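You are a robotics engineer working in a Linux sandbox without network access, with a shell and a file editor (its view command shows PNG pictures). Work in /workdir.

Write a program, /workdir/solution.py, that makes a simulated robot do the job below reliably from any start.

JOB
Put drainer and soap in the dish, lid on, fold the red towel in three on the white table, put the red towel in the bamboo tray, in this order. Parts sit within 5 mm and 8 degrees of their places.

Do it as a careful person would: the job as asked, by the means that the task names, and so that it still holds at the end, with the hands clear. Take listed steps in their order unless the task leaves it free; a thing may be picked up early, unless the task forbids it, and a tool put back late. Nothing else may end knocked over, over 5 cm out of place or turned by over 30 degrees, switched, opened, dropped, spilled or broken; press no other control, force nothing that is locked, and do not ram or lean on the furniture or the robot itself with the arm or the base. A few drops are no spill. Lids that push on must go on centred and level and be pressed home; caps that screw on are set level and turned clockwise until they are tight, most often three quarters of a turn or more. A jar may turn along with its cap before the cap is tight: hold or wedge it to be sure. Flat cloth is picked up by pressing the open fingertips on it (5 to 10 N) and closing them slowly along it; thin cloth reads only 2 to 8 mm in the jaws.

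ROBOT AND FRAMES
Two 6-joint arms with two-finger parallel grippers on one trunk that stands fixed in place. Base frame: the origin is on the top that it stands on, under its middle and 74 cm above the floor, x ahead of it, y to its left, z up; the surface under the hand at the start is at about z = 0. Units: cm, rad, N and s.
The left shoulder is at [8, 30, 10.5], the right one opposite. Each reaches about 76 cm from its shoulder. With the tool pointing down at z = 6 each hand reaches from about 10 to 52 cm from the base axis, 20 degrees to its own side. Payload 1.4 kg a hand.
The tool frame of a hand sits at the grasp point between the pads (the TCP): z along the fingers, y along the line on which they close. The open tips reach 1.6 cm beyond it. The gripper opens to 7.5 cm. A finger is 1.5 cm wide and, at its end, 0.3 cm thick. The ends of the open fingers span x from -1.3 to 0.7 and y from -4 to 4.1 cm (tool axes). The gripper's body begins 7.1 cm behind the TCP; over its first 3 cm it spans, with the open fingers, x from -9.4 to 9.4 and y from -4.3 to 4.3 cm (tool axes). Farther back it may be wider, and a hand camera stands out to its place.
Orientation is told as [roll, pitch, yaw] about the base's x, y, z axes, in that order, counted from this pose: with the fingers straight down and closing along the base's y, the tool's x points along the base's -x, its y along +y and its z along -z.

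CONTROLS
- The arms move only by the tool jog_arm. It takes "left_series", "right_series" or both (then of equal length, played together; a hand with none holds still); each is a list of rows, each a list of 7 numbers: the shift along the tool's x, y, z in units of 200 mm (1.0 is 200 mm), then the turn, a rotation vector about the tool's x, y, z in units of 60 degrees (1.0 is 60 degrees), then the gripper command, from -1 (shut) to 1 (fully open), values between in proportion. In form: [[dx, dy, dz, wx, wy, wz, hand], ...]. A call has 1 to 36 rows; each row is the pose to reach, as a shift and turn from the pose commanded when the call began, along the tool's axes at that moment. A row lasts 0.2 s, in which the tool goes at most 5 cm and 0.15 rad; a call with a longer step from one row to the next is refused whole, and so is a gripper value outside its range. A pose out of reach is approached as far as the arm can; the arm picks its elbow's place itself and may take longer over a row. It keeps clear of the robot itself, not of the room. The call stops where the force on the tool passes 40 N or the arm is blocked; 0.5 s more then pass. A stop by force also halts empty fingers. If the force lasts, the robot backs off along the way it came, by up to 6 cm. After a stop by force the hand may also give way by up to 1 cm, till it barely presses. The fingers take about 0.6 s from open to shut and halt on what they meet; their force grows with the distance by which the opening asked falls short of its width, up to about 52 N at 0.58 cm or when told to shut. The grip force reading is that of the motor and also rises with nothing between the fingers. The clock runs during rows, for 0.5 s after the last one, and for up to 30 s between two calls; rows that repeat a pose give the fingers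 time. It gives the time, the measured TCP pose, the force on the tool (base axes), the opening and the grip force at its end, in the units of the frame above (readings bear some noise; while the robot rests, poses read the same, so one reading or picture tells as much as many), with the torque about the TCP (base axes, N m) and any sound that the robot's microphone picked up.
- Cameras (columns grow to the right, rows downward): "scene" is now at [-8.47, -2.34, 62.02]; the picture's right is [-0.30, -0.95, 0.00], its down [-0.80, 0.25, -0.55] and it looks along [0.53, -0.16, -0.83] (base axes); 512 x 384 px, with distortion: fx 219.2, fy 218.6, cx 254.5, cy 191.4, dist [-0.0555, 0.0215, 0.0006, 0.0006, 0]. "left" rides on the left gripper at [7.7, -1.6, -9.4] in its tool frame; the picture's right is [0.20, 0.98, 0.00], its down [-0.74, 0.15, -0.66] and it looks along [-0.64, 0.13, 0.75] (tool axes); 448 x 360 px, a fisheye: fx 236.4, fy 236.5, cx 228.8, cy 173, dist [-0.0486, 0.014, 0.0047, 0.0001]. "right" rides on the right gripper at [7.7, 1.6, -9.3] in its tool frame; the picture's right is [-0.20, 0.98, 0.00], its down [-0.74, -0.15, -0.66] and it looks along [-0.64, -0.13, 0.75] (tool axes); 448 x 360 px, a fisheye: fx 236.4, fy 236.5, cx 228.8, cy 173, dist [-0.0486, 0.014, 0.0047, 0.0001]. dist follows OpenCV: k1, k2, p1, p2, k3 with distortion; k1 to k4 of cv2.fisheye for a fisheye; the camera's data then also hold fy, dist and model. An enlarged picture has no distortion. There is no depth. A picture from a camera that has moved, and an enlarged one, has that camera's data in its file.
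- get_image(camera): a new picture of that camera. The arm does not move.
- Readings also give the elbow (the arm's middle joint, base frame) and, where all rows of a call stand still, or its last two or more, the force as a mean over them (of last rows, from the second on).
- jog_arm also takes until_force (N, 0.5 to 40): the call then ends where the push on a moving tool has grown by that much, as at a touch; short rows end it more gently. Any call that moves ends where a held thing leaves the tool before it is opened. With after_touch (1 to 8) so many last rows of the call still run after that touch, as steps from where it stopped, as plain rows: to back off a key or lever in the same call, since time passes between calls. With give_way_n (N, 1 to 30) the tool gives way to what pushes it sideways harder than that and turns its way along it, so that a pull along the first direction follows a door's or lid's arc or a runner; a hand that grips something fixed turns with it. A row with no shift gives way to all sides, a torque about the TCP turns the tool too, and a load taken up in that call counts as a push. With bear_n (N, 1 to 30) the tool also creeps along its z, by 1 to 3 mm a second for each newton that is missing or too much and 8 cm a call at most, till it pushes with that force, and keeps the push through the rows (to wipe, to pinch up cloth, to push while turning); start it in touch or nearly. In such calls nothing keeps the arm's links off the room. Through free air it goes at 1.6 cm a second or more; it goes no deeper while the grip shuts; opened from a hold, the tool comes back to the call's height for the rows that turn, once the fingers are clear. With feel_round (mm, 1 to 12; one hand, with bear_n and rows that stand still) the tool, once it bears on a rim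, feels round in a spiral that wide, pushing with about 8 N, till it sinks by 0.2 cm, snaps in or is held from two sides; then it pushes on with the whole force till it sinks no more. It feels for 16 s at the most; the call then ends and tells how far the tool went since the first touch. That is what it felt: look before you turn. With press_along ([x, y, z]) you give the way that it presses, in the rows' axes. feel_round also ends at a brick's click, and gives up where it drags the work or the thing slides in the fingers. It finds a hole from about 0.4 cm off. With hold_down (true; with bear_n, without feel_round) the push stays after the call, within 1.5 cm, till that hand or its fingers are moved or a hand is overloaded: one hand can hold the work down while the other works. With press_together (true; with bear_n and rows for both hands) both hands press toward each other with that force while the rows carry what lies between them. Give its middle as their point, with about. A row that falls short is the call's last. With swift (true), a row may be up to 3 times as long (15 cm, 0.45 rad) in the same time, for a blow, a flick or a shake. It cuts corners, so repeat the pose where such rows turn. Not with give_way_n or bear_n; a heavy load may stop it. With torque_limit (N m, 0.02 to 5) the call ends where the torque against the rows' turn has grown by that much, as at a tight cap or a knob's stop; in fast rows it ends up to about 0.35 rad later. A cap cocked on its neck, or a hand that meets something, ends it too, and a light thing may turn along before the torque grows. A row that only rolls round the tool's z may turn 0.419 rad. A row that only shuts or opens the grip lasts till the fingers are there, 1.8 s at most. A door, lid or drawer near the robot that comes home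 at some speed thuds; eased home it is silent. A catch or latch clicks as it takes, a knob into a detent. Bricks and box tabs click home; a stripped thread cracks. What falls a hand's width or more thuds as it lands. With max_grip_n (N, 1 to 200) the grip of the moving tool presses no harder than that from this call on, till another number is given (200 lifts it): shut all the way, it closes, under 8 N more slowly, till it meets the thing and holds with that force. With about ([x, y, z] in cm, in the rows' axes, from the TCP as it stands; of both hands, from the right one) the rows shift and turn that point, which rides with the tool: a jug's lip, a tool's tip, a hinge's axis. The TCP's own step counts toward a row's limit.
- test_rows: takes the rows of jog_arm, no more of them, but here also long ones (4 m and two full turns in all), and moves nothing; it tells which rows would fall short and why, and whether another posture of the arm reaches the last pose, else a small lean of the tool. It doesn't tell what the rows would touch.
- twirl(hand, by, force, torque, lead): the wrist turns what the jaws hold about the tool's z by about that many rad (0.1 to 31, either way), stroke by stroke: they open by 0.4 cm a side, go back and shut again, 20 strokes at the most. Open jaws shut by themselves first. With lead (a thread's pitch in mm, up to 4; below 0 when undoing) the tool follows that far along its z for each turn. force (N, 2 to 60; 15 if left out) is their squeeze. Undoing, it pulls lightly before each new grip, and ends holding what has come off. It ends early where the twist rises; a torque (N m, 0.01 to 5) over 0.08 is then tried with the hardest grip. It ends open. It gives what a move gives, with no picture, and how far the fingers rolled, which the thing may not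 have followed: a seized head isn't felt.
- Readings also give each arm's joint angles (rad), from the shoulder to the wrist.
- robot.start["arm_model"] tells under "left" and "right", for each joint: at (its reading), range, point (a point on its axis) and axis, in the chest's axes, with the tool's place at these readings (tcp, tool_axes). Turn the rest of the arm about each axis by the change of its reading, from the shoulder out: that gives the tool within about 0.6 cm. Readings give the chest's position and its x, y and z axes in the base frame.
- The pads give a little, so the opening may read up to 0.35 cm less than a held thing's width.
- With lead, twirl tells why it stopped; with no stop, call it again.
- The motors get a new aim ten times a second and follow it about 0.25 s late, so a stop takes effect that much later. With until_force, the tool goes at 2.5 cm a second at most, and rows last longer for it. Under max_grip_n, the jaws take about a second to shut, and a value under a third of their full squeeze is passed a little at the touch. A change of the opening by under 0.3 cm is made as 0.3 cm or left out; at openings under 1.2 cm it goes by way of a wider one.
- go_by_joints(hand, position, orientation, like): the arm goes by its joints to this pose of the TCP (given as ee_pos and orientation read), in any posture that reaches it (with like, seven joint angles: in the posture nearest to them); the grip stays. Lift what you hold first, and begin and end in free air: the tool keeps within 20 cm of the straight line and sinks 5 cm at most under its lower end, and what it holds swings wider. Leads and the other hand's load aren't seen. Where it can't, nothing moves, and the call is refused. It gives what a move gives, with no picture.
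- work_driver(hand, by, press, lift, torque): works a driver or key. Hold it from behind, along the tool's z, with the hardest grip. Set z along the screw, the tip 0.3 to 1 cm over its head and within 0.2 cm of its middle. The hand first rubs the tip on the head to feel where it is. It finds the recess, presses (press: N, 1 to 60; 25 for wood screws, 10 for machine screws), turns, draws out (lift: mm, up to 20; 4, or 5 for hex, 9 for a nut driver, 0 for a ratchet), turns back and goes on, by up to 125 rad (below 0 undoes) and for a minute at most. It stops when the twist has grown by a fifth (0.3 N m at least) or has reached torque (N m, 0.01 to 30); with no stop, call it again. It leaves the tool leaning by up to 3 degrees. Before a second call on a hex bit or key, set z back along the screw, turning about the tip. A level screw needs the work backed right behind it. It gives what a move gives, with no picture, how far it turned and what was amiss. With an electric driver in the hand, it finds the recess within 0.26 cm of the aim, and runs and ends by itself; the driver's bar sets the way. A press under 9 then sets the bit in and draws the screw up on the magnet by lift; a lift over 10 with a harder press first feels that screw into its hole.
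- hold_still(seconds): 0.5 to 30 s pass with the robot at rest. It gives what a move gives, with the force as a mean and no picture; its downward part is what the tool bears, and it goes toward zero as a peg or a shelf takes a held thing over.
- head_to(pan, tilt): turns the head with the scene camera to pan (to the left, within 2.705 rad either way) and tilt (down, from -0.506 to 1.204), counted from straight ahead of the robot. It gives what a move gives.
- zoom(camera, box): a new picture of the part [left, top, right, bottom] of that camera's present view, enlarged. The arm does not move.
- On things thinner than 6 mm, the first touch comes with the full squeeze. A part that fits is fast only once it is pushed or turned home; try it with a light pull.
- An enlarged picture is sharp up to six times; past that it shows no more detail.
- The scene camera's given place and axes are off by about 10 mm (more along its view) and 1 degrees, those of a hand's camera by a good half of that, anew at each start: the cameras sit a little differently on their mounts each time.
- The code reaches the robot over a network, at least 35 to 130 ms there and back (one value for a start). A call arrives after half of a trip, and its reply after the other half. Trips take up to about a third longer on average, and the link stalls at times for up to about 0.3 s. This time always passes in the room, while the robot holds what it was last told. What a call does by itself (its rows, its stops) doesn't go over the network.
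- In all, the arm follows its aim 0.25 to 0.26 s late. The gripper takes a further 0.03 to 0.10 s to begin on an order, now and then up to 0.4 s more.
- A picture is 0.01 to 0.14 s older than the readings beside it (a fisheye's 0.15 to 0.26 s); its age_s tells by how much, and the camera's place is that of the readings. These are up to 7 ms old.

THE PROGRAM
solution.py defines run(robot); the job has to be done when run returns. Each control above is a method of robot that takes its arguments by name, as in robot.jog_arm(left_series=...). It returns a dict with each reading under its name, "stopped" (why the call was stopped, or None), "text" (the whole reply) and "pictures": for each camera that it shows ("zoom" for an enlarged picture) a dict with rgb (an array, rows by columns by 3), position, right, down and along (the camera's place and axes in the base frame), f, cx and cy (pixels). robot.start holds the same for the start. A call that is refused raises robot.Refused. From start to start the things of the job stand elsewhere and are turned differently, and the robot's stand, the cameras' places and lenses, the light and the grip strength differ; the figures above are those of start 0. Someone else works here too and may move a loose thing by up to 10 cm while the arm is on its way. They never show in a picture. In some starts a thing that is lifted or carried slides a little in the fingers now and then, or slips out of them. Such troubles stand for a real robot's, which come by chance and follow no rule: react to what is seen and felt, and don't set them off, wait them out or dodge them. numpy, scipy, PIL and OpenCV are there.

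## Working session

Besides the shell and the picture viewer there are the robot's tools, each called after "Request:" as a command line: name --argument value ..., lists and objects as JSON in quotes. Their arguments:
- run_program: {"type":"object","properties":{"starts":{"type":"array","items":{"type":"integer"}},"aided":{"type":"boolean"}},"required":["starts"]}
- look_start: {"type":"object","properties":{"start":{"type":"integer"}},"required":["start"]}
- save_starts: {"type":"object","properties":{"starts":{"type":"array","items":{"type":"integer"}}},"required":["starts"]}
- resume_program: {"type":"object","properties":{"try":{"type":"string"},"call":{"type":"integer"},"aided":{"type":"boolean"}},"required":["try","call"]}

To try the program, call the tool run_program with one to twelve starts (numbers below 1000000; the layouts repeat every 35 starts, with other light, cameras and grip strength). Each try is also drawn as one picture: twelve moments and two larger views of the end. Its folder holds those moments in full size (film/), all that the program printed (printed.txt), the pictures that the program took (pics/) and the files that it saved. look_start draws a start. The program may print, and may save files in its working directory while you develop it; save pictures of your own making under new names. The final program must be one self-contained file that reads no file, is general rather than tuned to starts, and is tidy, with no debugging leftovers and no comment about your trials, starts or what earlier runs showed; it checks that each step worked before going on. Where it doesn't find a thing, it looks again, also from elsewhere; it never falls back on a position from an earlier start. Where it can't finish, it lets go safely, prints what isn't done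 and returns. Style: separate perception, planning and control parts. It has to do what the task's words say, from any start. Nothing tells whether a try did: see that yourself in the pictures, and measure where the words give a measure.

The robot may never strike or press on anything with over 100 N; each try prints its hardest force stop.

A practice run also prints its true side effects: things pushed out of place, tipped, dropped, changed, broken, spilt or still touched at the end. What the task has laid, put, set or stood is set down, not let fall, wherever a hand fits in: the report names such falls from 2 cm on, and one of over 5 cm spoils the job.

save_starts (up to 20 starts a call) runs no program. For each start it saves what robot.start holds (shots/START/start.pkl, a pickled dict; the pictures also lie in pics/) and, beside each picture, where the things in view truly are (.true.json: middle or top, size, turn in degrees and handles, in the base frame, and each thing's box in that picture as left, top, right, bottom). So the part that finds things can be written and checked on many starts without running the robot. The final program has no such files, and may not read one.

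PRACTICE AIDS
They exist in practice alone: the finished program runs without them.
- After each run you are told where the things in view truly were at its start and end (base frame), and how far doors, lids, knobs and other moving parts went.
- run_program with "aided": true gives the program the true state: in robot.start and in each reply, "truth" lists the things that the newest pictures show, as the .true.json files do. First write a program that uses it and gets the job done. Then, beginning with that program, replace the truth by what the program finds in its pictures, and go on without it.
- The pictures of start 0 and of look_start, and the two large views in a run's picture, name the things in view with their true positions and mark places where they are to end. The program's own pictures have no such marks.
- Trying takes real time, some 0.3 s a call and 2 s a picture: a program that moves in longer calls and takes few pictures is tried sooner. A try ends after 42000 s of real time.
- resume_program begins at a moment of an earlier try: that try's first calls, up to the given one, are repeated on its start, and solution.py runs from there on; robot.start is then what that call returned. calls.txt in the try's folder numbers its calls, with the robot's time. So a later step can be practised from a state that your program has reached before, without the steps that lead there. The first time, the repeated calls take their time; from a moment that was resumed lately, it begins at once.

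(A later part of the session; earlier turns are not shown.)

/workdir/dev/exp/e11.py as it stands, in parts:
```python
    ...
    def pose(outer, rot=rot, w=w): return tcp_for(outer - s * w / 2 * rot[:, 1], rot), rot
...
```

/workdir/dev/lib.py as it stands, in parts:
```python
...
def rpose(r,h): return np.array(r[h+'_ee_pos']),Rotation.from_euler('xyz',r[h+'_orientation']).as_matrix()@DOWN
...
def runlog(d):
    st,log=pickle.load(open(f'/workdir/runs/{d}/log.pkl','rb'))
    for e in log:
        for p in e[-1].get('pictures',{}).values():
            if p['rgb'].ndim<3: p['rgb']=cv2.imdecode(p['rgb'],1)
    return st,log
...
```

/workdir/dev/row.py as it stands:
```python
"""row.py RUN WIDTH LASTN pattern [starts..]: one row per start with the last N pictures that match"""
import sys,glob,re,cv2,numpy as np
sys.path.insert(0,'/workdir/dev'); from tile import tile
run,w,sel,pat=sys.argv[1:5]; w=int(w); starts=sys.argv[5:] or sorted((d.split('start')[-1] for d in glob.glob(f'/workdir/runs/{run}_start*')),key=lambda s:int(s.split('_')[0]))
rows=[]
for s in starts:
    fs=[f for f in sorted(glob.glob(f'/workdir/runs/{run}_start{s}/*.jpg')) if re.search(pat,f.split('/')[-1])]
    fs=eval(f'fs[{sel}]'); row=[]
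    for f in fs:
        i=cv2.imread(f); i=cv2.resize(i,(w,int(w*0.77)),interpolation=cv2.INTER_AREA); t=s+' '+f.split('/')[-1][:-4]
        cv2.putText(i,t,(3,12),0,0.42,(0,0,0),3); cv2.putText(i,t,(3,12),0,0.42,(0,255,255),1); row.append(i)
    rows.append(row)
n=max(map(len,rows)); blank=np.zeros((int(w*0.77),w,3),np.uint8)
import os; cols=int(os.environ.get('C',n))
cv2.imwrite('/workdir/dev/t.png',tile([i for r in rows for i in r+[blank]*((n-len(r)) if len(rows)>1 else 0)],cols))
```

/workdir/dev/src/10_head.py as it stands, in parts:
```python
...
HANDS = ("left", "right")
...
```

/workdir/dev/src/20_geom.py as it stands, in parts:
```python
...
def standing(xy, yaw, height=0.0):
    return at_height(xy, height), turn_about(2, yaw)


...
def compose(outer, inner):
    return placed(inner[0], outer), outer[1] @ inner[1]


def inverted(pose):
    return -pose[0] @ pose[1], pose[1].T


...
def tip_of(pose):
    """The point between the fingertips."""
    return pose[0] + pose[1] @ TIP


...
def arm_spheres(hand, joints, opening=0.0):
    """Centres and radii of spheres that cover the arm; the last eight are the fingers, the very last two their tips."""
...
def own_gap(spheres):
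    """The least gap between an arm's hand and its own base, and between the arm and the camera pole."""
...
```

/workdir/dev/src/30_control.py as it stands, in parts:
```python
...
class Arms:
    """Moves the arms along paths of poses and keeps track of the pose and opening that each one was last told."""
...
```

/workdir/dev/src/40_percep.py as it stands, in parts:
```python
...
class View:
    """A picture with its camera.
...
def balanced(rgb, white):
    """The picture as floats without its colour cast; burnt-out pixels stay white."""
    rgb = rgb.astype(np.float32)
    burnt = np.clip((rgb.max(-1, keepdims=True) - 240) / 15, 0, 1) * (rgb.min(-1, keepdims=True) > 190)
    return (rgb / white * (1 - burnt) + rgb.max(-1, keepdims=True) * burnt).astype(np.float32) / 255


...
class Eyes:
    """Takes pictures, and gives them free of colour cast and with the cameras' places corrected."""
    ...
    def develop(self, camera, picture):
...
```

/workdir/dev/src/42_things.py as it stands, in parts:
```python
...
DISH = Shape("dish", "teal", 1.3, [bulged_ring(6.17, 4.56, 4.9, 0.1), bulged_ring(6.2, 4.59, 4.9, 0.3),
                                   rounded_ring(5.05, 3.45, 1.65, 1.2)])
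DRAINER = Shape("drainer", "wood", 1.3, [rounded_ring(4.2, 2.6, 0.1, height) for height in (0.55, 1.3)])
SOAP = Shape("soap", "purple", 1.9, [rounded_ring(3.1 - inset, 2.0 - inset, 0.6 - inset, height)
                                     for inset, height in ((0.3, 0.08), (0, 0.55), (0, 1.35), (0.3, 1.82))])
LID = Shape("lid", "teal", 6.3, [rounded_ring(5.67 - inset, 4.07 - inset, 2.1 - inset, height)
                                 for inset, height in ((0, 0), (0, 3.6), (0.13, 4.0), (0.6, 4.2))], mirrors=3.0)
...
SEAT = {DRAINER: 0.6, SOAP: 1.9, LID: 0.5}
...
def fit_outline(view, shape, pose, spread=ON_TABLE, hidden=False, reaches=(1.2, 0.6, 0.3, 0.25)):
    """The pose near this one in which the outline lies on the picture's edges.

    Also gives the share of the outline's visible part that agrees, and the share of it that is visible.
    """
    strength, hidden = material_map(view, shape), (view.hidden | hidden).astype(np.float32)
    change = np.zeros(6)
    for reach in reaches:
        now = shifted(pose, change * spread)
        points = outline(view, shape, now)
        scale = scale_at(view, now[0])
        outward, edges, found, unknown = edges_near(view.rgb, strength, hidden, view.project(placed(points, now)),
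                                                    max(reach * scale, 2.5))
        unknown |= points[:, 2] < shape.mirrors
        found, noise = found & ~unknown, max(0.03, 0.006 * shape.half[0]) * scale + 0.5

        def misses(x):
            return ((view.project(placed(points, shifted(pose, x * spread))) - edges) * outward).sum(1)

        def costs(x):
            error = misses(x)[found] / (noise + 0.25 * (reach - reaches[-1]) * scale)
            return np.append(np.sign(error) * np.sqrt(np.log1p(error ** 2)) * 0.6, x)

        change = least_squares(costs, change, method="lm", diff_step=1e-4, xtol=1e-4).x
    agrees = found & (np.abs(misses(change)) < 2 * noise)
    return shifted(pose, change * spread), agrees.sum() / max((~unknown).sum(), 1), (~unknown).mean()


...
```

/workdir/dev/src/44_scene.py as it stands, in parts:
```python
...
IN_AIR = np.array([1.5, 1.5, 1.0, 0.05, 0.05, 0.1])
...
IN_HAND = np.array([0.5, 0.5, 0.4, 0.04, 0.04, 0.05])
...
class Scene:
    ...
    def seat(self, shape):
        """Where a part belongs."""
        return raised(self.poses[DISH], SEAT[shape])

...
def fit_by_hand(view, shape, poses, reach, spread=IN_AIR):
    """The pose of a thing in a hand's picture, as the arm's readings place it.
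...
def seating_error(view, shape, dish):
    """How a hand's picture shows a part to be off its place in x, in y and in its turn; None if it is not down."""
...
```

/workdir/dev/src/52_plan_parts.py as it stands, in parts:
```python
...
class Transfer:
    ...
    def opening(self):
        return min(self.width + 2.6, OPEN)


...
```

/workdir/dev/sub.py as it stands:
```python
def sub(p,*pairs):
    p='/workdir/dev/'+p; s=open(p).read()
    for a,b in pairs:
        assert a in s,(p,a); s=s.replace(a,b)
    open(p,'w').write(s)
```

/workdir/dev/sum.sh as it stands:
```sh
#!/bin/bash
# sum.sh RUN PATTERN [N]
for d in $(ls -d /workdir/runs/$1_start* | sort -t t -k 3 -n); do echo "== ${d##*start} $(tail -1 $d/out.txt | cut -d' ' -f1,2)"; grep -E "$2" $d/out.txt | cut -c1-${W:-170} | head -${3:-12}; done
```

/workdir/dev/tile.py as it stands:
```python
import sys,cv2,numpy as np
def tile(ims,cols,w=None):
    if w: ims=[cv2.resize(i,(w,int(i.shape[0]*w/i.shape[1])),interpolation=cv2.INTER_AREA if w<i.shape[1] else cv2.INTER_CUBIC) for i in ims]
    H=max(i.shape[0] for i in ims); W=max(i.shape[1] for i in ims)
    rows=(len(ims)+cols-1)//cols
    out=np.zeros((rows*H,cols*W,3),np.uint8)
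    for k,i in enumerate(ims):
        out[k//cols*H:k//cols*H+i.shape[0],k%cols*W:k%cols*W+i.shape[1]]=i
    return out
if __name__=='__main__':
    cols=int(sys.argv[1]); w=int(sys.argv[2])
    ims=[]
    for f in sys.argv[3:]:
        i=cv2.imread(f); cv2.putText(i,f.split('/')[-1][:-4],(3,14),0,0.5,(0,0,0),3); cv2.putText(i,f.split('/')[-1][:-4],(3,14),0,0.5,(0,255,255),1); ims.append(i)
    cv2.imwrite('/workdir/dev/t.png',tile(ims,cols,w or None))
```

View /workdir/dev/t.png

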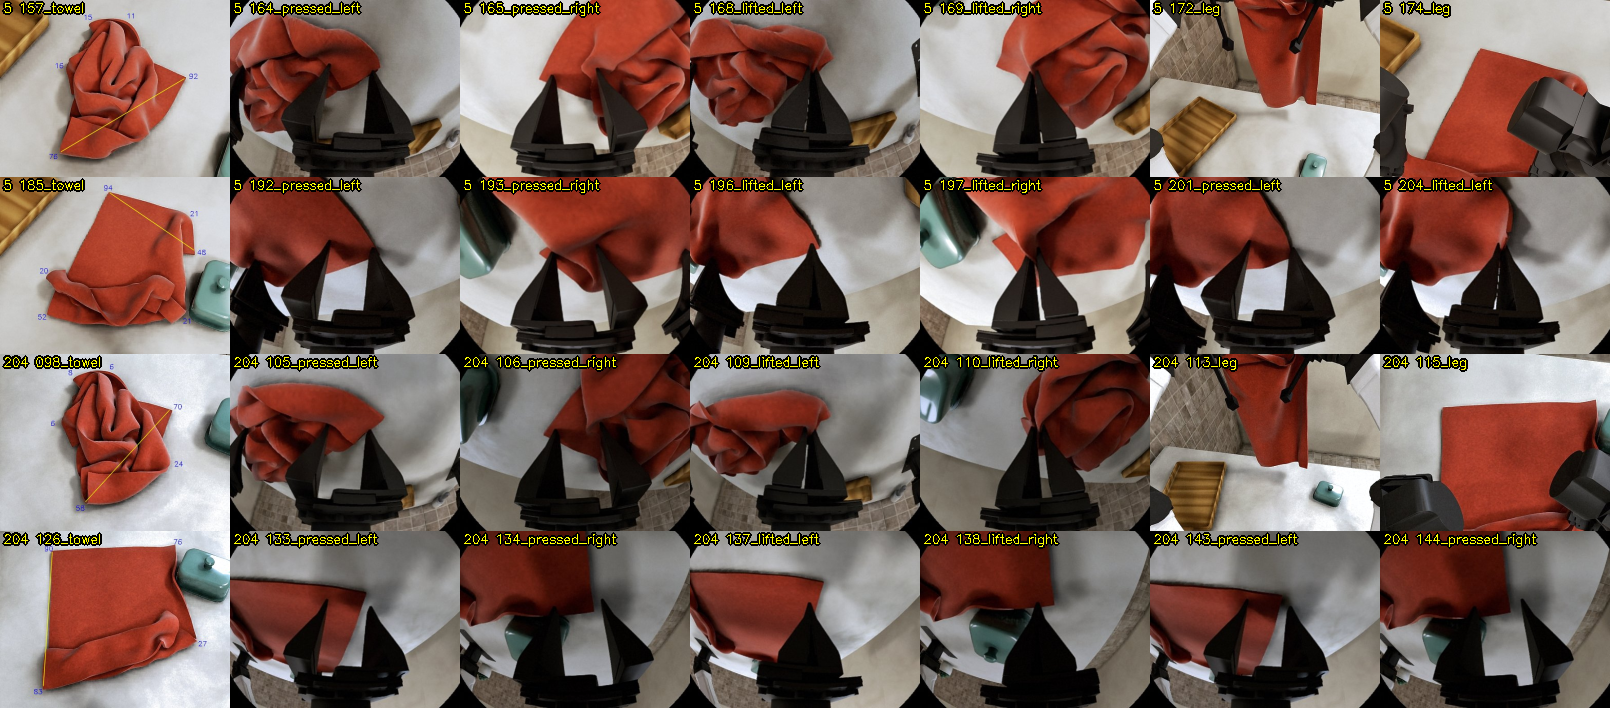

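```bash
cd /workdir && W=230 dev/sum.sh 022 "failed|Failed:|!| towel |lower edge|aimed|lifted|site|pinch|pressed" 60 | awk '/^== /{p=($2==204)} p' | tail -n +24; cat dev/t17.py
```

```text
151 149s/440 pressed {right:[[0.68,0.52,0.66],[3.50,2.10,13.20]]}
154 152s/453 lifted {right:0.00}
155 152s/455 failed the fingers get no hold of the towel
166 163s/474 towel [[32.37,-0.78],0.01,33.01,30.82] 883.78 2 False
166 163s/474 fold site [32.0,6.0,0.17] 0.36
166 163s/477 pinch left [46.98,12.76] 0.13 0.13
167 171s/485 pinch right [47.15,-12.74] 0.13 0.09
170 177s/492 aimed left [0.0,0.6] 0.94
171 177s/492 aimed right [-0.1,-0.1] 0.94
172 179s/499 pressed {left:[[-0.02,0.11,0.1],[-3.70,0.30,10.50]],right:[[0.5,0.09,0.94],[1.70,0.50,12.30]]}
176 182s/520 lifted {left:0.40,right:0.00}
180 184s/529 aimed right [0.3,-0.2] 0.82
181 186s/539 pressed {right:[[0.22,0.17,0.98],[4.90,2.50,16.90]]}
184 189s/553 lifted {right:0.00}
187 191s/561 aimed right [0.2,0.2] 0.88
188 193s/573 pressed {right:[[0.24,0.13,0.84],[5.80,2.30,16.50]]}
191 196s/587 lifted {right:0.00}
192 196s/588 failed the fingers get no hold of the towel
203 206s/608 towel [[33.12,-0.24],0.00,32.75,30.97] 884.81 2 False
203 206s/608 fold site [32.0,6.0,0.17] 0.34
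203 206s/612 pinch left [47.88,13.06] 0.13 0.07
204 215s/619 pinch right [47.63,-12.52] 0.13 0.15
207 220s/626 aimed left [0.1,0.4] 0.95
208 220s/626 aimed right [-0.1,-0.2] 0.92
209 223s/633 pressed {left:[[0.1,0.12,0.1],[-3.00,0.00,9.70]],right:[[0.29,-0.17,0.84],[2.50,2.20,13.30]]}
213 227s/654 lifted {left:0.40,right:0.00}
217 228s/665 aimed right [0.3,0.1] 0.84
218 231s/674 pressed {right:[[0.13,-0.21,0.63],[-4.40,0.20,13.10]]}
221 234s/690 lifted {right:0.36}
228 244s/743 lower edge [32.0,6.0,0.17] [31.0,6.85,0.2] 29.42 0.95 0.90
245 265s/812 towel [[39.83,8.61],1.76,30.68,18.31] 525.59 0 True
249 270s/817 aimed left [-0.05,0.25] 0.82
265 287s/874 aimed right [-0.01,0.05] 0.90
281 302s/937 aimed left [-0.03,0.15] 0.88
298 318s/1005 aimed right [-0.07,0.34] 0.84
313 332s/1051 aimed right [-0.12,0.64] 0.66
334 350s/1128 towel [[40.23,8.61],1.82,30.23,17.73] 510.03 1 True
from lib import *
st,log=runlog(sys.argv[1]); h=sys.argv[4] if len(sys.argv)>4 else 'right'
for k,name,kw,r in log[int(sys.argv[2])-1:int(sys.argv[3])]:
    if h+'_ee_pos' in r: print(k,name,len(kw.get(h+'_series',[])),r[h+'_ee_pos'],r[h+'_orientation'],r[h+'_wrist_force'],r[h+'_width'],[ (t['name'][5:9],t['centre']) for t in r.get('truth',[]) if 'teal' in t['name']])
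```

```bash
cd /workdir/dev && python3 - <<'EOF'
from lib import *
st,log=runlog('022_start204')
print(log[131][3]['text'][:900])
for k in (129,132,135,136,139,142,145,149,151,153,172,175,181,218,220):
    r=log[k-1][3]; p=rpose(r,'right'); print(k,len(log[k-1][2].get('right_series',[])),tip_of(p),p[1][2],r['right_wrist_force'],r['right_ft_torque'],r['right_width'],r['right_joint angles'])
st,log=runlog('022_start130'); print(log[265][3]['text'][:400])
for k in range(262,268):
    r=log[k-1][3]
    if 'left_ee_pos' in r: p=rpose(r,'left'); print(k,log[k-1][1],np.round(log[k-1][2].get('left_series',[[0]])[-1],3),tip_of(p),r['left_wrist_force'],r['left_width'],r['left_joint angles'])
EOF
cd ..; python3 dev/tile.py 3 520 runs/022_start204/{144_pressed_right,174_pressed_right,219_pressed_right,143_pressed_left,148_lifted_right,222_lifted_right}.jpg
```

```text
time: 136.3
left_ee_pos: [45.41, 13.37, 3.01]
left_orientation: [-0.096, -0.087, -1.497]
left_wrist_force: [-7.9, 4.5, -2.9]
left_ft_torque: [0.02, -0.04, -0.01]
left_width: 4.79
left_gripper_force: 0.1
left_joint angles: [0.442, 0.791, 0.0, 1.093, 1.3, 1.449, -1.063]
left_elbow: [24.79, 21.09, 29.12]
right_ee_pos: [46.85, -13.57, 3.17]
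right_orientation: [-0.105, 0.0, -1.506]
right_wrist_force: [-1.2, 0.4, -1.2]
right_ft_torque: [0.02, 0.0, -0.02]
right_width: 4.79
right_gripper_force: 0.0
right_joint angles: [0.278, 0.761, 0.0, 1.15, 1.332, 1.55, 1.782]
right_elbow: [25.42, -24.51, 29.59]
left joints allow a turn about the tool's z of: [0.873, -3.142]
right joints allow a turn about the tool's z of: [0.175, -1.222]
chest position: [-0.01, 0.01, 10.5]
chest axes: [[1.0, 0.0, 0.0], [0.0, 1.0, 0.0], [0.0, 0.0, 1.0]]
head pan, tilt: [0.002, 1.002]
stops so far: 1, the hardest at 40 N
stopp
129 3 [ 47.22 -13.14   3.05] [-0.   -0.09 -1.  ] [-0.3, 0.0, 2.0] [-0.06, 0.08, 0.03] 4.79 [0.283, 0.768, 0.0, 1.08, 1.381, 1.553, 1.785]
132 6 [ 46.68 -13.48   1.58] [-0.   -0.1  -0.99] [-1.2, 0.4, -1.2] [0.02, 0.0, -0.02] 4.79 [0.278, 0.761, 0.0, 1.15, 1.332, 1.55, 1.782]
135 1 [ 46.69 -13.49   1.61] [-0.   -0.1  -0.99] [-3.2, -1.5, -1.8] [0.04, -0.04, 0.02] 0.0 [0.276, 0.761, 0.0, 1.15, 1.332, 1.55, 1.782]
136 3 [ 46.57 -13.56   2.99] [-0.   -0.11 -0.99] [-0.2, 0.2, -1.9] [0.03, -0.06, 0.01] 0.0 [0.276, 0.759, 0.0, 1.098, 1.393, 1.55, 1.782]
139 1 [ 46.61 -13.64   2.69] [-0.   -0.1  -0.99] [1.7, 1.8, -1.1] [0.04, 0.02, -0.05] 4.79 [0.274, 0.747, 0.0, 1.131, 1.361, 1.55, 1.782]
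142 9 [ 47.11 -13.54   1.35] [ 0.02 -0.07 -1.  ] [-1.3, 1.8, 10.8] [-0.35, 0.29, 0.01] 4.79 [0.269, 0.737, 0.0, 1.204, 1.267, 1.541, 1.78]
145 1 [ 46.35 -14.14   0.14] [-0.01 -0.1  -1.  ] [-7.8, -1.3, 6.2] [0.02, -0.13, -0.05] 0.0 [0.271, 0.745, 0.0, 1.234, 1.262, 1.564, 1.777]
149 1 [ 46.79 -14.04   2.93] [-0.   -0.09 -1.  ] [9.3, 3.6, 0.9] [-0.06, 0.07, -0.01] 4.82 [0.267, 0.742, 0.0, 1.129, 1.363, 1.557, 1.777]
151 9 [ 47.52 -12.99   0.66] [ 0.01 -0.06 -1.  ] [3.5, 2.1, 13.2] [-0.5, 0.49, 0.01] 4.82 [0.283, 0.757, 0.0, 1.19, 1.253, 1.55, 1.801]
153 1 [ 47.29 -12.97   0.  ] [-0.   -0.07 -1.  ] [-0.7, -1.0, 10.4] [0.08, -0.03, -0.06] 0.0 [0.286, 0.766, 0.0, 1.203, 1.244, 1.557, 1.803]
172 8 [ 47.55 -12.75   0.94] [ 0.1  -0.07 -0.99] [1.7, 0.5, 12.3] [-0.4, 0.47, 0.09] 4.75 [0.25, 0.731, 0.0, 1.246, 1.211, 1.452, 1.831]
175 1 [ 46.69 -12.76   0.06] [ 0.08 -0.09 -0.99] [-1.2, 0.6, 9.7] [0.0, 0.06, -0.03] 0.0 [0.258, 0.731, 0.0, 1.281, 1.201, 1.464, 1.827]
181 9 [ 47.57 -12.87   0.98] [ 0.11 -0.09 -0.99] [4.9, 2.5, 16.9] [-0.75, 0.61, 0.03] 4.82 [0.243, 0.745, 0.0, 1.223, 1.229, 1.445, 1.819]
218 9 [ 47.96 -12.83   0.63] [ 0.09 -0.09 -0.99] [-4.4, 0.2, 13.1] [-0.64, 0.42, -0.02] 4.75 [0.248, 0.764, 0.0, 1.199, 1.239, 1.457, 1.847]
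220 1 [ 47.9  -12.78   0.01] [ 0.09 -0.1  -0.99] [-0.2, -0.4, 12.4] [-0.05, 0.1, -0.04] 0.36 [0.246, 0.778, 0.0, 1.203, 1.232, 1.45, 1.85]
time: 277.0
left_ee_pos: [33.9, 18.43, 2.43]
left_orientation: [-0.351, -0.576, 0.281]
left_wrist_force: [0.7, 0.4, 0.4]
left_mean force: [-9.23, 9.52, 15.5]
left_ft_torque: [0.01, 0.13, 0.01]
left_width: 4.98
left_gripper_force: 0.1
left_joint angles: [0.33, -0.211, 0.0, 2.543, 0.147, 1.583, 0.503]
left_elbow: [2.69, 31.11, 36.31]
right_ee_pos: [35.42, -6.84, 10.51]
right_orientation: [0.203, 0.0
262 jog_arm [-0.1  -0.24  0.01  0.06 -0.08  0.01  0.6 ] [34.7  18.21  1.31] [-11.3, 11.0, 14.6] 6.03 [0.325, -0.22, 0.0, 2.543, 0.152, 1.578, 0.501]
263 jog_arm [ 0.08  0.06  0.   -0.04  0.05  0.    0.6 ] [34.65 18.23  1.26] [-8.2, 9.9, 16.2] 6.0 [0.326, -0.22, 0.0, 2.545, 0.154, 1.583, 0.503]
266 jog_arm [ 0.  0.  0.  0.  0.  0. -1.] [34.76 18.11  1.12] [0.7, 0.4, 0.4] 4.98 [0.33, -0.211, 0.0, 2.543, 0.147, 1.583, 0.503]
267 jog_arm [-0.3  -0.3  -0.45  0.11  0.02 -0.02 -1.  ] [34.7  15.49 12.27] [-0.3, 1.2, -4.7] 0.36 [0.347, -0.316, 0.0, 2.173, 0.606, 1.482, 0.531]
```

View /workdir/dev/t.png

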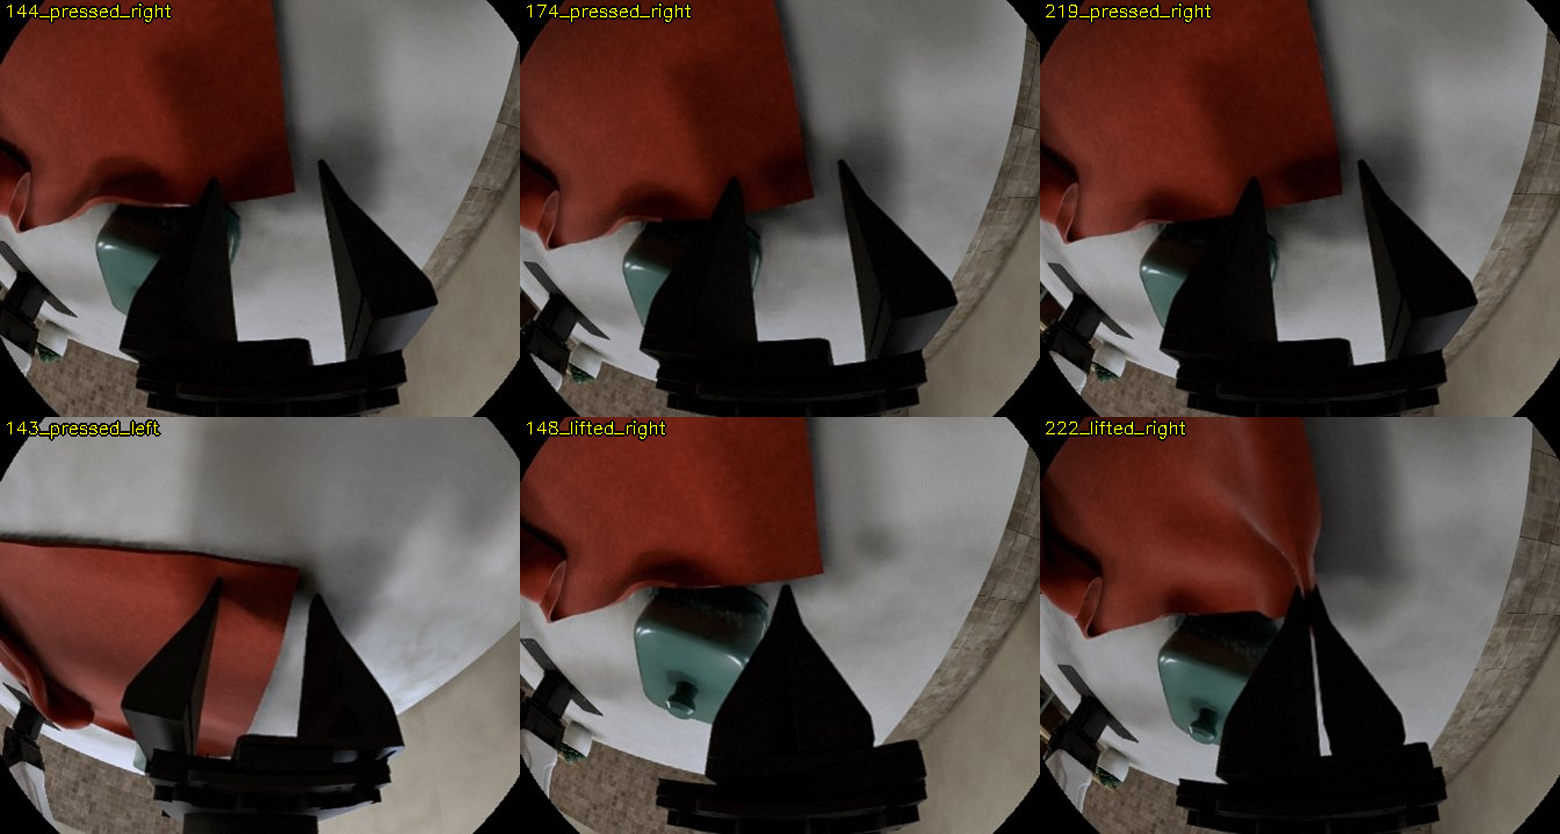

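```bash
cd /workdir && W=150 dev/sum.sh 022 "failed|Failed:| towel |T |aimed|lifted|site|pinch" 24 | awk '/^== /{p=($2==21||$2==159)} p' | cut -d' ' -f1,3- ; python3 dev/row.py 022 200 :8 "towel|leg|lifted" 21 159 5 122 167
```

```text
== 
95 towel [[37.26,-5.83],0.53,27.34,19.64] 380.28 0 False
95 T look [[43.8,8.5,0.8],[31.1,-1.1,0.3],[27.8,-8.1,3.0],[49.1,-10.4,0.3]] 0.27 5.90
95 spread site [44.0,-2.0,0.17] 0.19
95 pinch left [45.42,-8.59] 0.50 0.95
96 pinch right [28.14,-10.37] 0.10 0.10
99 aimed left [0.2,-0.5] 0.95
100 aimed right [-1.3,-1.4] 0.84
105 lifted {left:0.00,right:0.62}
109 aimed left [0.1,-0.4] 0.93
113 lifted {left:0.00}
116 aimed left [-0.1,-0.4] 0.95
120 lifted {left:0.22}
124 T leg [[47.1,3.2,3.5],[60.3,-14.3,9.4],[50.0,-11.7,45.2],[51.5,8.7,45.5]] 0.09 50.70
126 T leg [[44.5,5.4,0.3],[45.9,-10.0,2.1],[20.7,-17.9,5.6],[19.9,3.2,1.7]] 0.48 8.30
137 towel [[30.24,-6.03],0.20,32.19,29.21] 699.59 0 False
137 T look [[44.5,5.4,0.3],[45.8,-9.9,2.1],[28.2,-20.0,4.0],[22.1,7.4,0.3]] 0.50 4.60
137 spread site [44.0,-2.0,0.17] 0.19
137 pinch left [15.57,1.99] 0.00 0.10
138 pinch right [41.61,2.57] 0.00 0.03
141 aimed left [-0.9,1.7] 0.93
142 aimed right [0.0,0.4] 0.89
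147 lifted {left:0.35,right:0.00}
151 aimed right [-0.5,0.6] 0.81
155 lifted {right:0.00}
== 
119 towel [[31.72,6.79],0.02,28.29,19.94] 367.19 0 False
119 T look [[42.2,16.8,0.3],[27.6,11.5,0.3],[21.4,7.5,3.1],[41.1,-3.2,0.3]] 0.27 5.80
119 spread site [42.0,0.0,0.0] 0.16
119 pinch left [21.29,4.37] 0.00 0.10
120 pinch right [38.26,-0.01] 0.10 0.07
123 aimed left [-1.3,1.9] 0.94
124 aimed right [0.3,0.6] 0.94
129 lifted {left:0.46,right:0.38}
134 T leg [[52.7,-2.1,8.9],[43.6,6.6,18.1],[47.7,11.2,49.2],[50.4,-13.0,44.8]] 0.13 51.70
136 T leg [[41.6,-3.3,0.3],[21.8,10.3,0.3],[18.9,10.4,5.5],[19.9,-13.0,1.8]] 0.44 8.20
147 towel [[23.88,2.52],2.03,32.16,26.47] 623.94 0 False
147 T look [[41.6,-3.3,0.3],[21.8,10.3,0.3],[11.7,13.1,1.8],[19.0,-13.8,0.7]] 0.46 3.30
147 spread site [42.0,0.0,0.0] 0.16
147 pinch left [37.55,-1.9] 0.00 0.00
148 pinch right [20.65,-11.9] 0.10 0.17
151 aimed left [0.1,1.4] 0.96
152 aimed right [3.2,-1.1] 0.78
157 lifted {left:0.00,right:0.42}
161 aimed left [0.3,-0.7] 0.89
165 lifted {left:0.00}
168 aimed left [0.0,-0.1] 0.95
172 lifted {left:0.00}
173 failed the fingers get no hold of the towel
184 towel [[27.34,1.73],1.72,34.14,26.28] 634.81 0 False
```

View /workdir/dev/t.png

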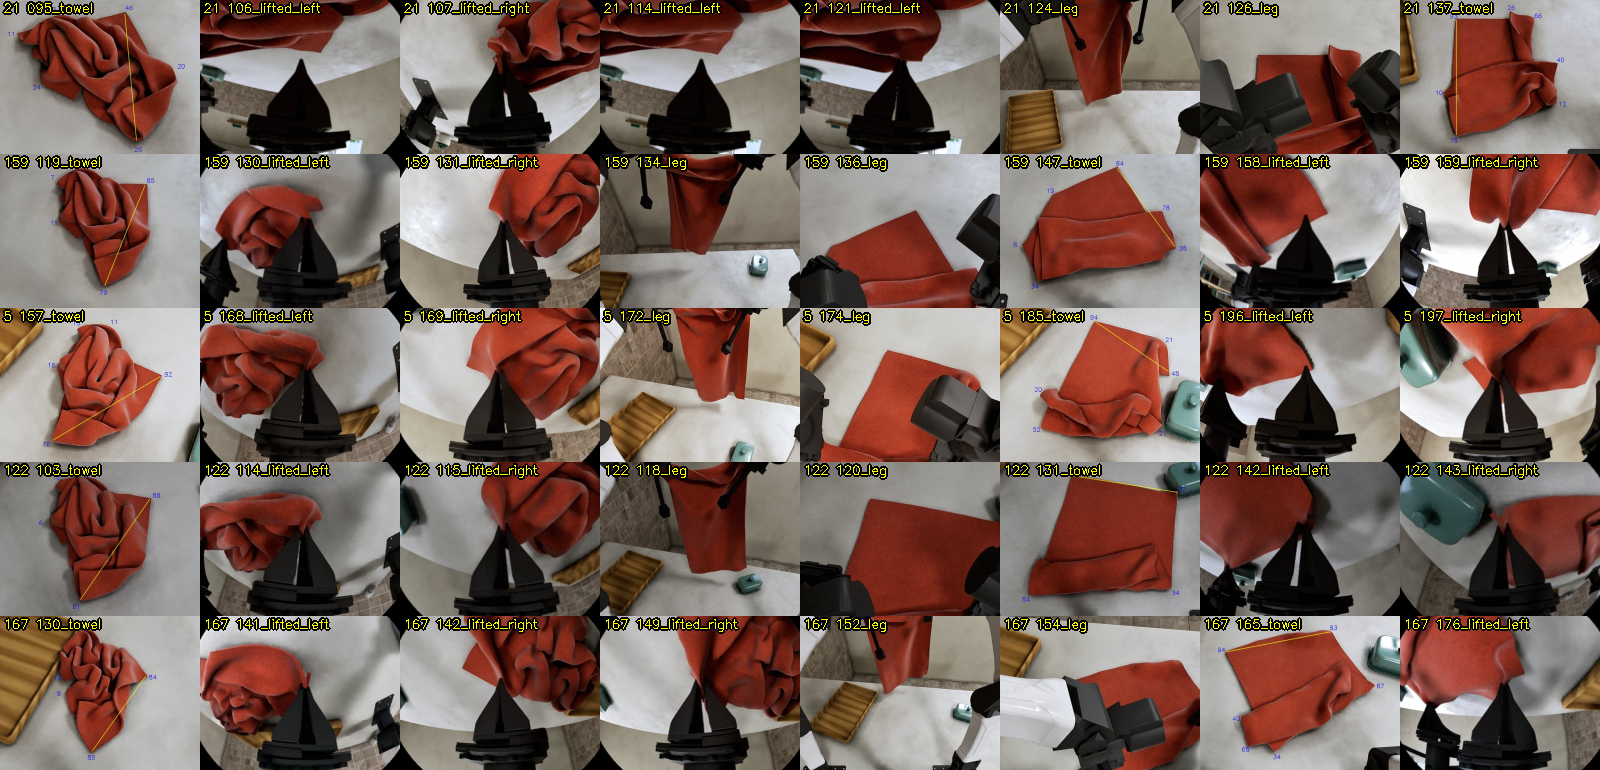

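```bash
cd /workdir/dev && cat > t23.py <<'EOF'
from lib import *
import re
for d in sorted(sum([glob.glob(f'/workdir/runs/{r}_start*') for r in sys.argv[1:]],[])):
    if 'would meet' not in open(d+'/out.txt').read(): continue
    st,log=runlog(d.split('/')[-1])
    for k,name,kw,r in log:
        m=re.search(r'(left|right) hand out of reach.*would meet ([^;]*); short by ([\d.]+)',r['text'])
        if m:
            S={h:arm_spheres(h,np.delete(r[h+'_joint angles'],2),r[h+'_width']) for h in HANDS}; h=m[1]
            A=np.linalg.norm(S['left'][0][:,None]-S['right'][0],axis=-1)-S['left'][1][:,None]-S['right'][1]
            c,rad=S[h]; pole=np.hypot(c[:,0],c[:,1])-rad
            print(d[-12:],k,h,m[2],m[3],'arms',A.min().round(1),np.unravel_index(A.argmin(),A.shape),'own',own_gap(S[h]).round(1),'pole',pole.min().round(1),pole.argmin(),c[pole.argmin()])
EOF
python3 t23.py 021 022; cd ..; W=170 dev/sum.sh 022 "failed|SITS|seat error|plan|relative|found dish" 22 | awk '/^== /{p=($2==58)} p' | cut -d' ' -f1,3-
```

```text
s/021_start0 239 left the robot's body 1.5 arms 6.8 (np.int64(15), np.int64(15)) own 1.5 pole 8.3 15 [ 7.61  8.49 24.7 ]
022_start159 162 left the other arm 0.6 arms 0.8 (np.int64(14), np.int64(15)) own 14.3 pole 19.3 4 [ 1.06 23.95  1.1 ]
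022_start159 165 left the other arm 1.5 arms 0.8 (np.int64(14), np.int64(15)) own 14.3 pole 19.3 4 [ 1.06 23.95  1.1 ]
022_start159 167 left the other arm 1.2 arms 1.0 (np.int64(14), np.int64(15)) own 14.3 pole 19.3 4 [ 1.07 23.94  1.1 ]
022_start159 169 left the other arm 0.6 arms 1.0 (np.int64(14), np.int64(15)) own 14.3 pole 19.3 4 [ 1.07 23.94  1.1 ]
022_start159 172 left the other arm 1.4 arms 1.0 (np.int64(14), np.int64(15)) own 14.3 pole 19.3 4 [ 1.07 23.94  1.1 ]
022_start159 174 right the other arm 0.5 arms 1.2 (np.int64(14), np.int64(15)) own 11.5 pole 17.3 23 [18.73 -5.39 20.41]
022_start159 244 left the other arm 0.6 arms 0.7 (np.int64(15), np.int64(15)) own 9.3 pole 18.5 9 [14.01 18.   36.72]
/022_start21 159 right the other arm 1.0 arms 2.3 (np.int64(15), np.int64(9)) own 14.4 pole 19.1 8 [ 20.88 -11.96  25.97]
s/022_start5 200 left the other arm 0.7 arms -0.4 (np.int64(19), np.int64(19)) own 13.5 pole 18.5 4 [ 2.35 23.09  1.1 ]
== 
10 found dish 0.77 [36.34,-46.76,-0.0]
13 plan drainer right 0.00 5.20 True
23 relative [0.22,-0.47,2.67] -0.27 true [-0.02,0.51,2.75,0.00,2]
25 relative [-0.07,0.31,4.26] -1.16 true [0.22,-0.05,3.25,0.00,2]
27 relative [0.25,0.04,1.5] 0.43 true [-0.02,0.10,0.75,0.00,2]
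29 relative [0.1,0.01,1.61] -0.46 true [0.07,0.12,0.95,0.00,2]
39 SITS drainer [0.21,0.19,1.59] 2.62 true [0.00,0.00,0.65,0.00,0]
42 found dish 0.96 [36.37,-46.69,-0.0]
47 seat error drainer [-0.17,0.19,-0.0] None [0.00,0.00,0.65,0.00,0]
47 plan drainer right 0.00 5.20 True
57 relative [-0.02,-0.04,4.0] -2.02 true [0.15,0.24,3.05,-2.00,0]
59 relative [0.16,-0.12,1.48] -0.36 true [-0.07,0.29,0.75,0.00,1]
61 relative [0.12,-0.11,1.55] 0.37 true [0.05,0.22,0.95,0.00,1]
65 SITS drainer [0.08,-0.06,1.46] 3.24 true [0.05,0.22,0.65,0.00,0]
68 found dish 0.94 [36.34,-46.82,-0.0]
73 seat error drainer [-0.07,0.33,-0.0] None [0.05,0.22,0.65,0.00,0]
73 plan drainer right 0.00 5.20 True
83 relative [0.96,-0.23,3.39] -0.63 true [0.34,0.28,3.15,-1.00,0]
85 relative [0.03,-0.01,3.28] -0.62 true [1.21,0.08,2.75,-1.00,0]
87 relative [0.11,0.03,1.94] -0.20 true [1.12,0.05,1.35,-1.00,0]
91 SITS drainer [0.27,0.04,1.95] 3.87 true [0.90,0.11,0.95,-1.00,5]
94 found dish 0.97 [36.34,-46.83,-0.0]
```

```bash
cd /workdir && C=4 python3 dev/row.py 022 400 3:15:1 "dish|drainer" 58; grep -E "^(2[2-9]|3[0-9]) " runs/022_start58/out.txt | cut -d' ' -f1,3- | cut -c1-120
```

```text
23 width 5.12 26.20
23 fit drainer 0.80 0.69 [-0.04,0.0,0.02] [0.48,-0.01,0.49]
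23 fit dish 0.93 0.58 [-0.23,-0.38,0.0] [-0.66,0.42,1.67]
23 relative [0.22,-0.47,2.67] -0.27 true [-0.02,0.51,2.75,0.00,2]
25 width 5.12 26.40
25 fit drainer 0.77 0.68 [-0.04,-0.0,0.0] [0.1,0.16,0.28]
25 fit dish 0.85 0.56 [0.05,0.23,-1.16] [0.21,-1.11,0.62]
25 relative [-0.07,0.31,4.26] -1.16 true [0.22,-0.05,3.25,0.00,2]
27 width 5.12 26.00
27 fit drainer 0.82 0.47 [-0.16,0.02,0.14] [-0.09,0.51,0.4]
27 fit dish 0.84 0.64 [0.09,0.08,0.33] [0.74,-0.83,-0.66]
27 relative [0.25,0.04,1.5] 0.43 true [-0.02,0.10,0.75,0.00,2]
29 width 5.12 26.70
29 fit drainer 0.76 0.47 [-0.11,0.01,0.09] [1.36,1.43,-0.13]
29 fit dish 0.79 0.66 [-0.03,0.02,0.08] [0.21,-0.39,0.07]
29 relative [0.1,0.01,1.61] -0.46 true [0.07,0.12,0.95,0.00,2]
31 blocked 5.42
34 blocked 5.55
39 fit drainer 0.99 1.00 [-0.19,-0.11,0.89] [-1.21,2.14,-0.04]
39 fit dish 0.69 0.75 [0.09,0.05,-0.09] [0.06,-0.14,-0.05]
39 SITS drainer [0.21,0.19,1.59] 2.62 true [0.00,0.00,0.65,0.00,0]
```

View /workdir/dev/t.png

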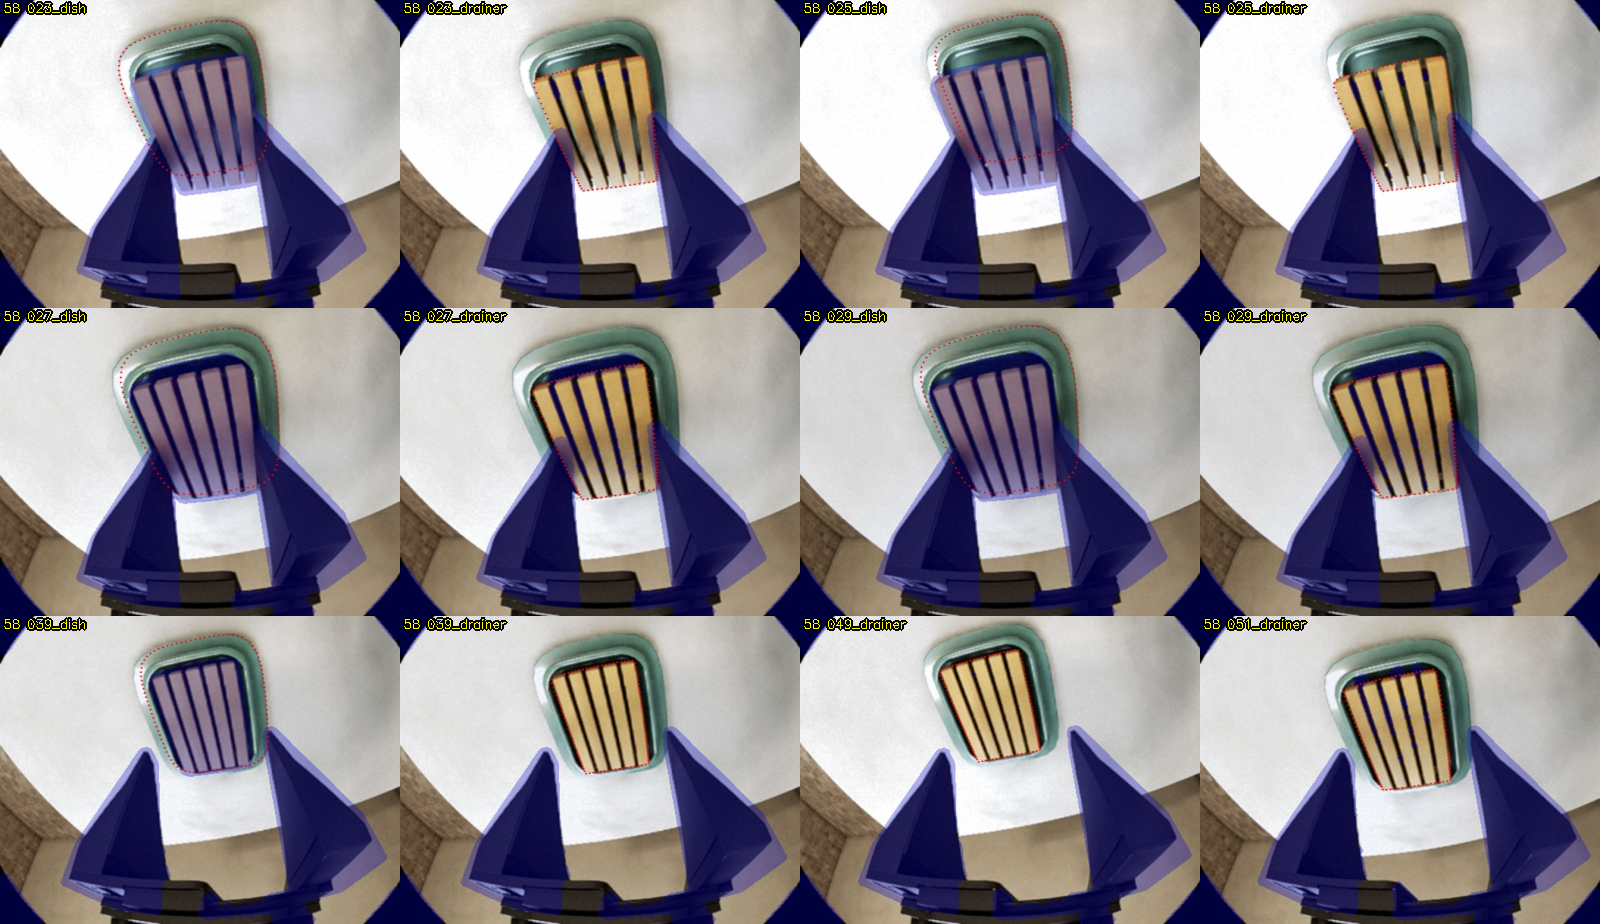

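```bash
cd /workdir/dev && cp -r src src_022 && cat > replay.py <<'EOF'
"""replays logged runs through the code that made them and records the pictures of each seat() call"""
import glob,pickle,sys,os
for _f in sorted(glob.glob('/workdir/dev/src_022/*.py')): exec(compile(open(_f).read(),_f,'exec'))
def note(*a): pass
def keep_fit(*a): pass
def truth_error(s): return None
class End(Exception): pass
class Replay:
    def __init__(s,d):
        s.start,s.log=pickle.load(open(d+'/log.pkl','rb')); s.k=0; s.truths={t['name']:t for t in s.start['truth']}
    def __getattr__(s,name):
        def g(**kw):
            if s.k>=len(s.log) or s.log[s.k][1]!=name: raise End()
            r=s.log[s.k][3]; s.k+=1
            for p in r['pictures'].values(): p['rgb']=cv2.imdecode(p['rgb'],1)
            for t in r.get('truth',[]): s.truths[t['name']]=t
            return r
        return g
import re
out=[]
for d in sorted(sum([glob.glob(f'/workdir/runs/{r}_start*') for r in sys.argv[1:]],[])):
    if not os.path.exists(d+'/log.pkl'): continue
    R=Replay(d); arms=Arms(R); eyes=Eyes(arms); L=[l.split(' ') for l in open(d+'/out.txt') if l[:1].isdigit()]
    ev={}
    for l in L: ev.setdefault(int(l[0]),[]).append(l[2:])
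    for k,name,kw,r in R.log:
        if any(e[0]=='PARTS' for e in ev.get(k-1,[])): break
        for t in r.get('truth',[]): R.truths[t['name']]=t
        if 'left_ee_pos' in r: arms.reading=r
        for h in HANDS:
            if h+'_series' in kw: arms.opening[h]=round((kw[h+'_series'][-1][6]+1)*3.75,6)
        if name=='get_image' and kw['camera'] in HANDS:
            h=kw['camera']; p=r['pictures'][h]; jpg=p['rgb']; p['rgb']=cv2.imdecode(jpg,1); v=eyes.develop(h,p)
            kinds=[e[0] for e in ev.get(k,[])]; fits=[e[1] for e in ev.get(k,[]) if e[0]=='fit']
            out.append(dict(run=d.split('/')[-1],k=k,kind='rel' if 'relative' in kinds else 'sits' if 'SITS' in kinds else 'held' if 'width' in kinds else 'free',fits=fits,jpg=jpg,white=eyes.white[h],
                view=dict(position=v.position,axes=v.axes,matrix=v.matrix,distortion=v.distortion,fisheye=True),hidden=np.packbits(v.hidden),truth=dict(R.truths),tool=arms.pose(h)))
print(len(out))
for i in range(0,len(out),300): pickle.dump(out[i:i+300],open(f'/workdir/dev/hand_{sys.argv[1]}_{i//300}.pkl','wb'))
EOF
python3 replay.py 020 021 022; ls -la hand_*
```

```text
884
-rw-r--r-- 1 agent agent 19566385 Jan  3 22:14 hand_020_0.pkl
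-rw-r--r-- 1 agent agent 18965743 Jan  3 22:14 hand_020_1.pkl
-rw-r--r-- 1 agent agent 18686745 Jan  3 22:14 hand_020_2.pkl
```

```bash
cd /workdir/dev && cat > t24.py <<'EOF'
"""relative part-dish accuracy on logged hand pictures"""
from lib import *
def truth_error(s): return None
exec(os.environ.get('X',''))
D=sum([pickle.load(open(f,'rb')) for f in sorted(glob.glob('hand_*.pkl'))],[])
SH={s.name:s for s in (DISH,DRAINER,SOAP,LID)}
def tp(e,s):
    t=next(t for n,t in e['truth'].items() if {'soap':'soap bar'}.get(s.name,s.name) in n and 'inside' not in n and 'goal' not in n)
    return standing(t['centre'],np.radians(t['yaw']),t['centre'][2]-s.height/2-0.05)
def view(e):
    rgb=balanced(cv2.imdecode(e['jpg'],1),e['white']); return View(rgb,hidden=np.unpackbits(e['hidden']).reshape(rgb.shape[:2]).astype(bool),**e['view'])
res=[]; dish=None
for i,e in enumerate(D):
    if not e['fits'] or e['fits'][0] in ('dish','lid'): continue
    s=SH[e['fits'][0]]
    try:
        if e['kind']=='free' and D[i+1]['kind']=='held':
            off=fit_by_hand(view(e),s,{s:tp(e,s)},1.5)[0]-tp(e,s)[0]
        elif e['kind']=='held':
            p=fit_by_hand(view(e),s,{s:(tp(e,s)[0]+off,tp(e,s)[1])},0,IN_HAND); grip=compose(inverted(p),e['tool']); dish=None
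        elif e['kind']=='rel':
            v=view(e); part=fit_by_hand(v,s,{s:compose(e['tool'],inverted(grip))},0,IN_HAND)
            dish=fit_by_hand(v,DISH,{DISH:dish or tp(e,DISH),s:part},0 if dish else 1.6,globals().get('NEXT',IN_AIR) if dish else globals().get('FIRST',IN_AIR))
            res.append((e['run'],e['k'],'rel',*((part[0]-dish[0])-(tp(e,s)[0]-tp(e,DISH)[0])),dish[0][2],off[2]))
        elif e['kind']=='sits':
            err=seating_error(view(e),s,dish); t=tp(e,s)[0]-tp(e,DISH)[0]
            res.append((e['run'],e['k'],'sits',*((err[:2]-t[:2]) if err is not None else (9,9)),t[2]-SEAT[s],0,0))
    except Failed as f: print(e['run'],e['k'],f)
for kind in ('rel','sits'):
    R=[r for r in res if r[2]==kind]
    for name,sel in (('58',True),('rest',False)):
        A=np.array([r[3:] for r in R if r[0].endswith('58')==sel]); d=np.hypot(A[:,0],A[:,1])
        print(kind,name,len(A),'xy',np.percentile(d,[50,90,100]),'z',np.percentile(A[:,2],[0,10,50,90,100]),'dishz',A[:,3].mean().round(2),A[:,3].std().round(2),(A[:,3]-A[:,4]).std().round(2))
    print([(r[0][2:],r[1]) for r in R if np.hypot(r[3],r[4])>0.35][:14])
EOF
python3 t24.py & (cp src/42_things.py /tmp/42.bak; sleep 3; python3 - <<'EOF'
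import sys; sys.path.insert(0,'/workdir/dev')
from sub import sub
sub('src/42_things.py',("""            return np.append(np.sign(error) * np.sqrt(np.log1p(error ** 2)) * 0.6, x)""","""            error = np.where(error > 0, glare * np.tanh(error / glare), error)
            return np.append(np.sign(error) * np.sqrt(np.log1p(error ** 2)) * 0.6, x)"""),
("""    change = np.zeros(6)
    for reach in reaches:""","""    change, glare = np.zeros(6), 2.0 if shape.material == "teal" else 50.0
    for reach in reaches:"""),
("""    Also gives the share of the outline's visible part that agrees, and the share of it that is visible.""","""    Also gives the share of the outline's visible part that agrees, and the share of it that is visible. Glare eats
    into glazed things, so on them an edge well inside the outline counts for little."""))
EOF
python3 t24.py > /tmp/b.txt); wait; echo; cat /tmp/b.txt
```

```text
Traceback (most recent call last):
  File "/workdir/dev/t24.py", line 26, in <module>
    err=seating_error(view(e),s,dish); t=tp(e,s)[0]-tp(e,DISH)[0]
  File "/workdir/dev/src/44_scene.py", line 117, in seating_error
    note('SITS', shape.name, offset, np.degrees(np.arccos(rot[2, 2])), 'true', truth_error(shape))
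                                                                               ^^^^^^^^^^^
NameError: name 'truth_error' is not defined
Traceback (most recent call last):
  File "/workdir/dev/t24.py", line 26, in <module>
    err=seating_error(view(e),s,dish); t=tp(e,s)[0]-tp(e,DISH)[0]
  File "/workdir/dev/src/44_scene.py", line 117, in seating_error
    note('SITS', shape.name, offset, np.degrees(np.arccos(rot[2, 2])), 'true', truth_error(shape))
                                                                               ^^^^^^^^^^^
NameError: name 'truth_error' is not defined
```

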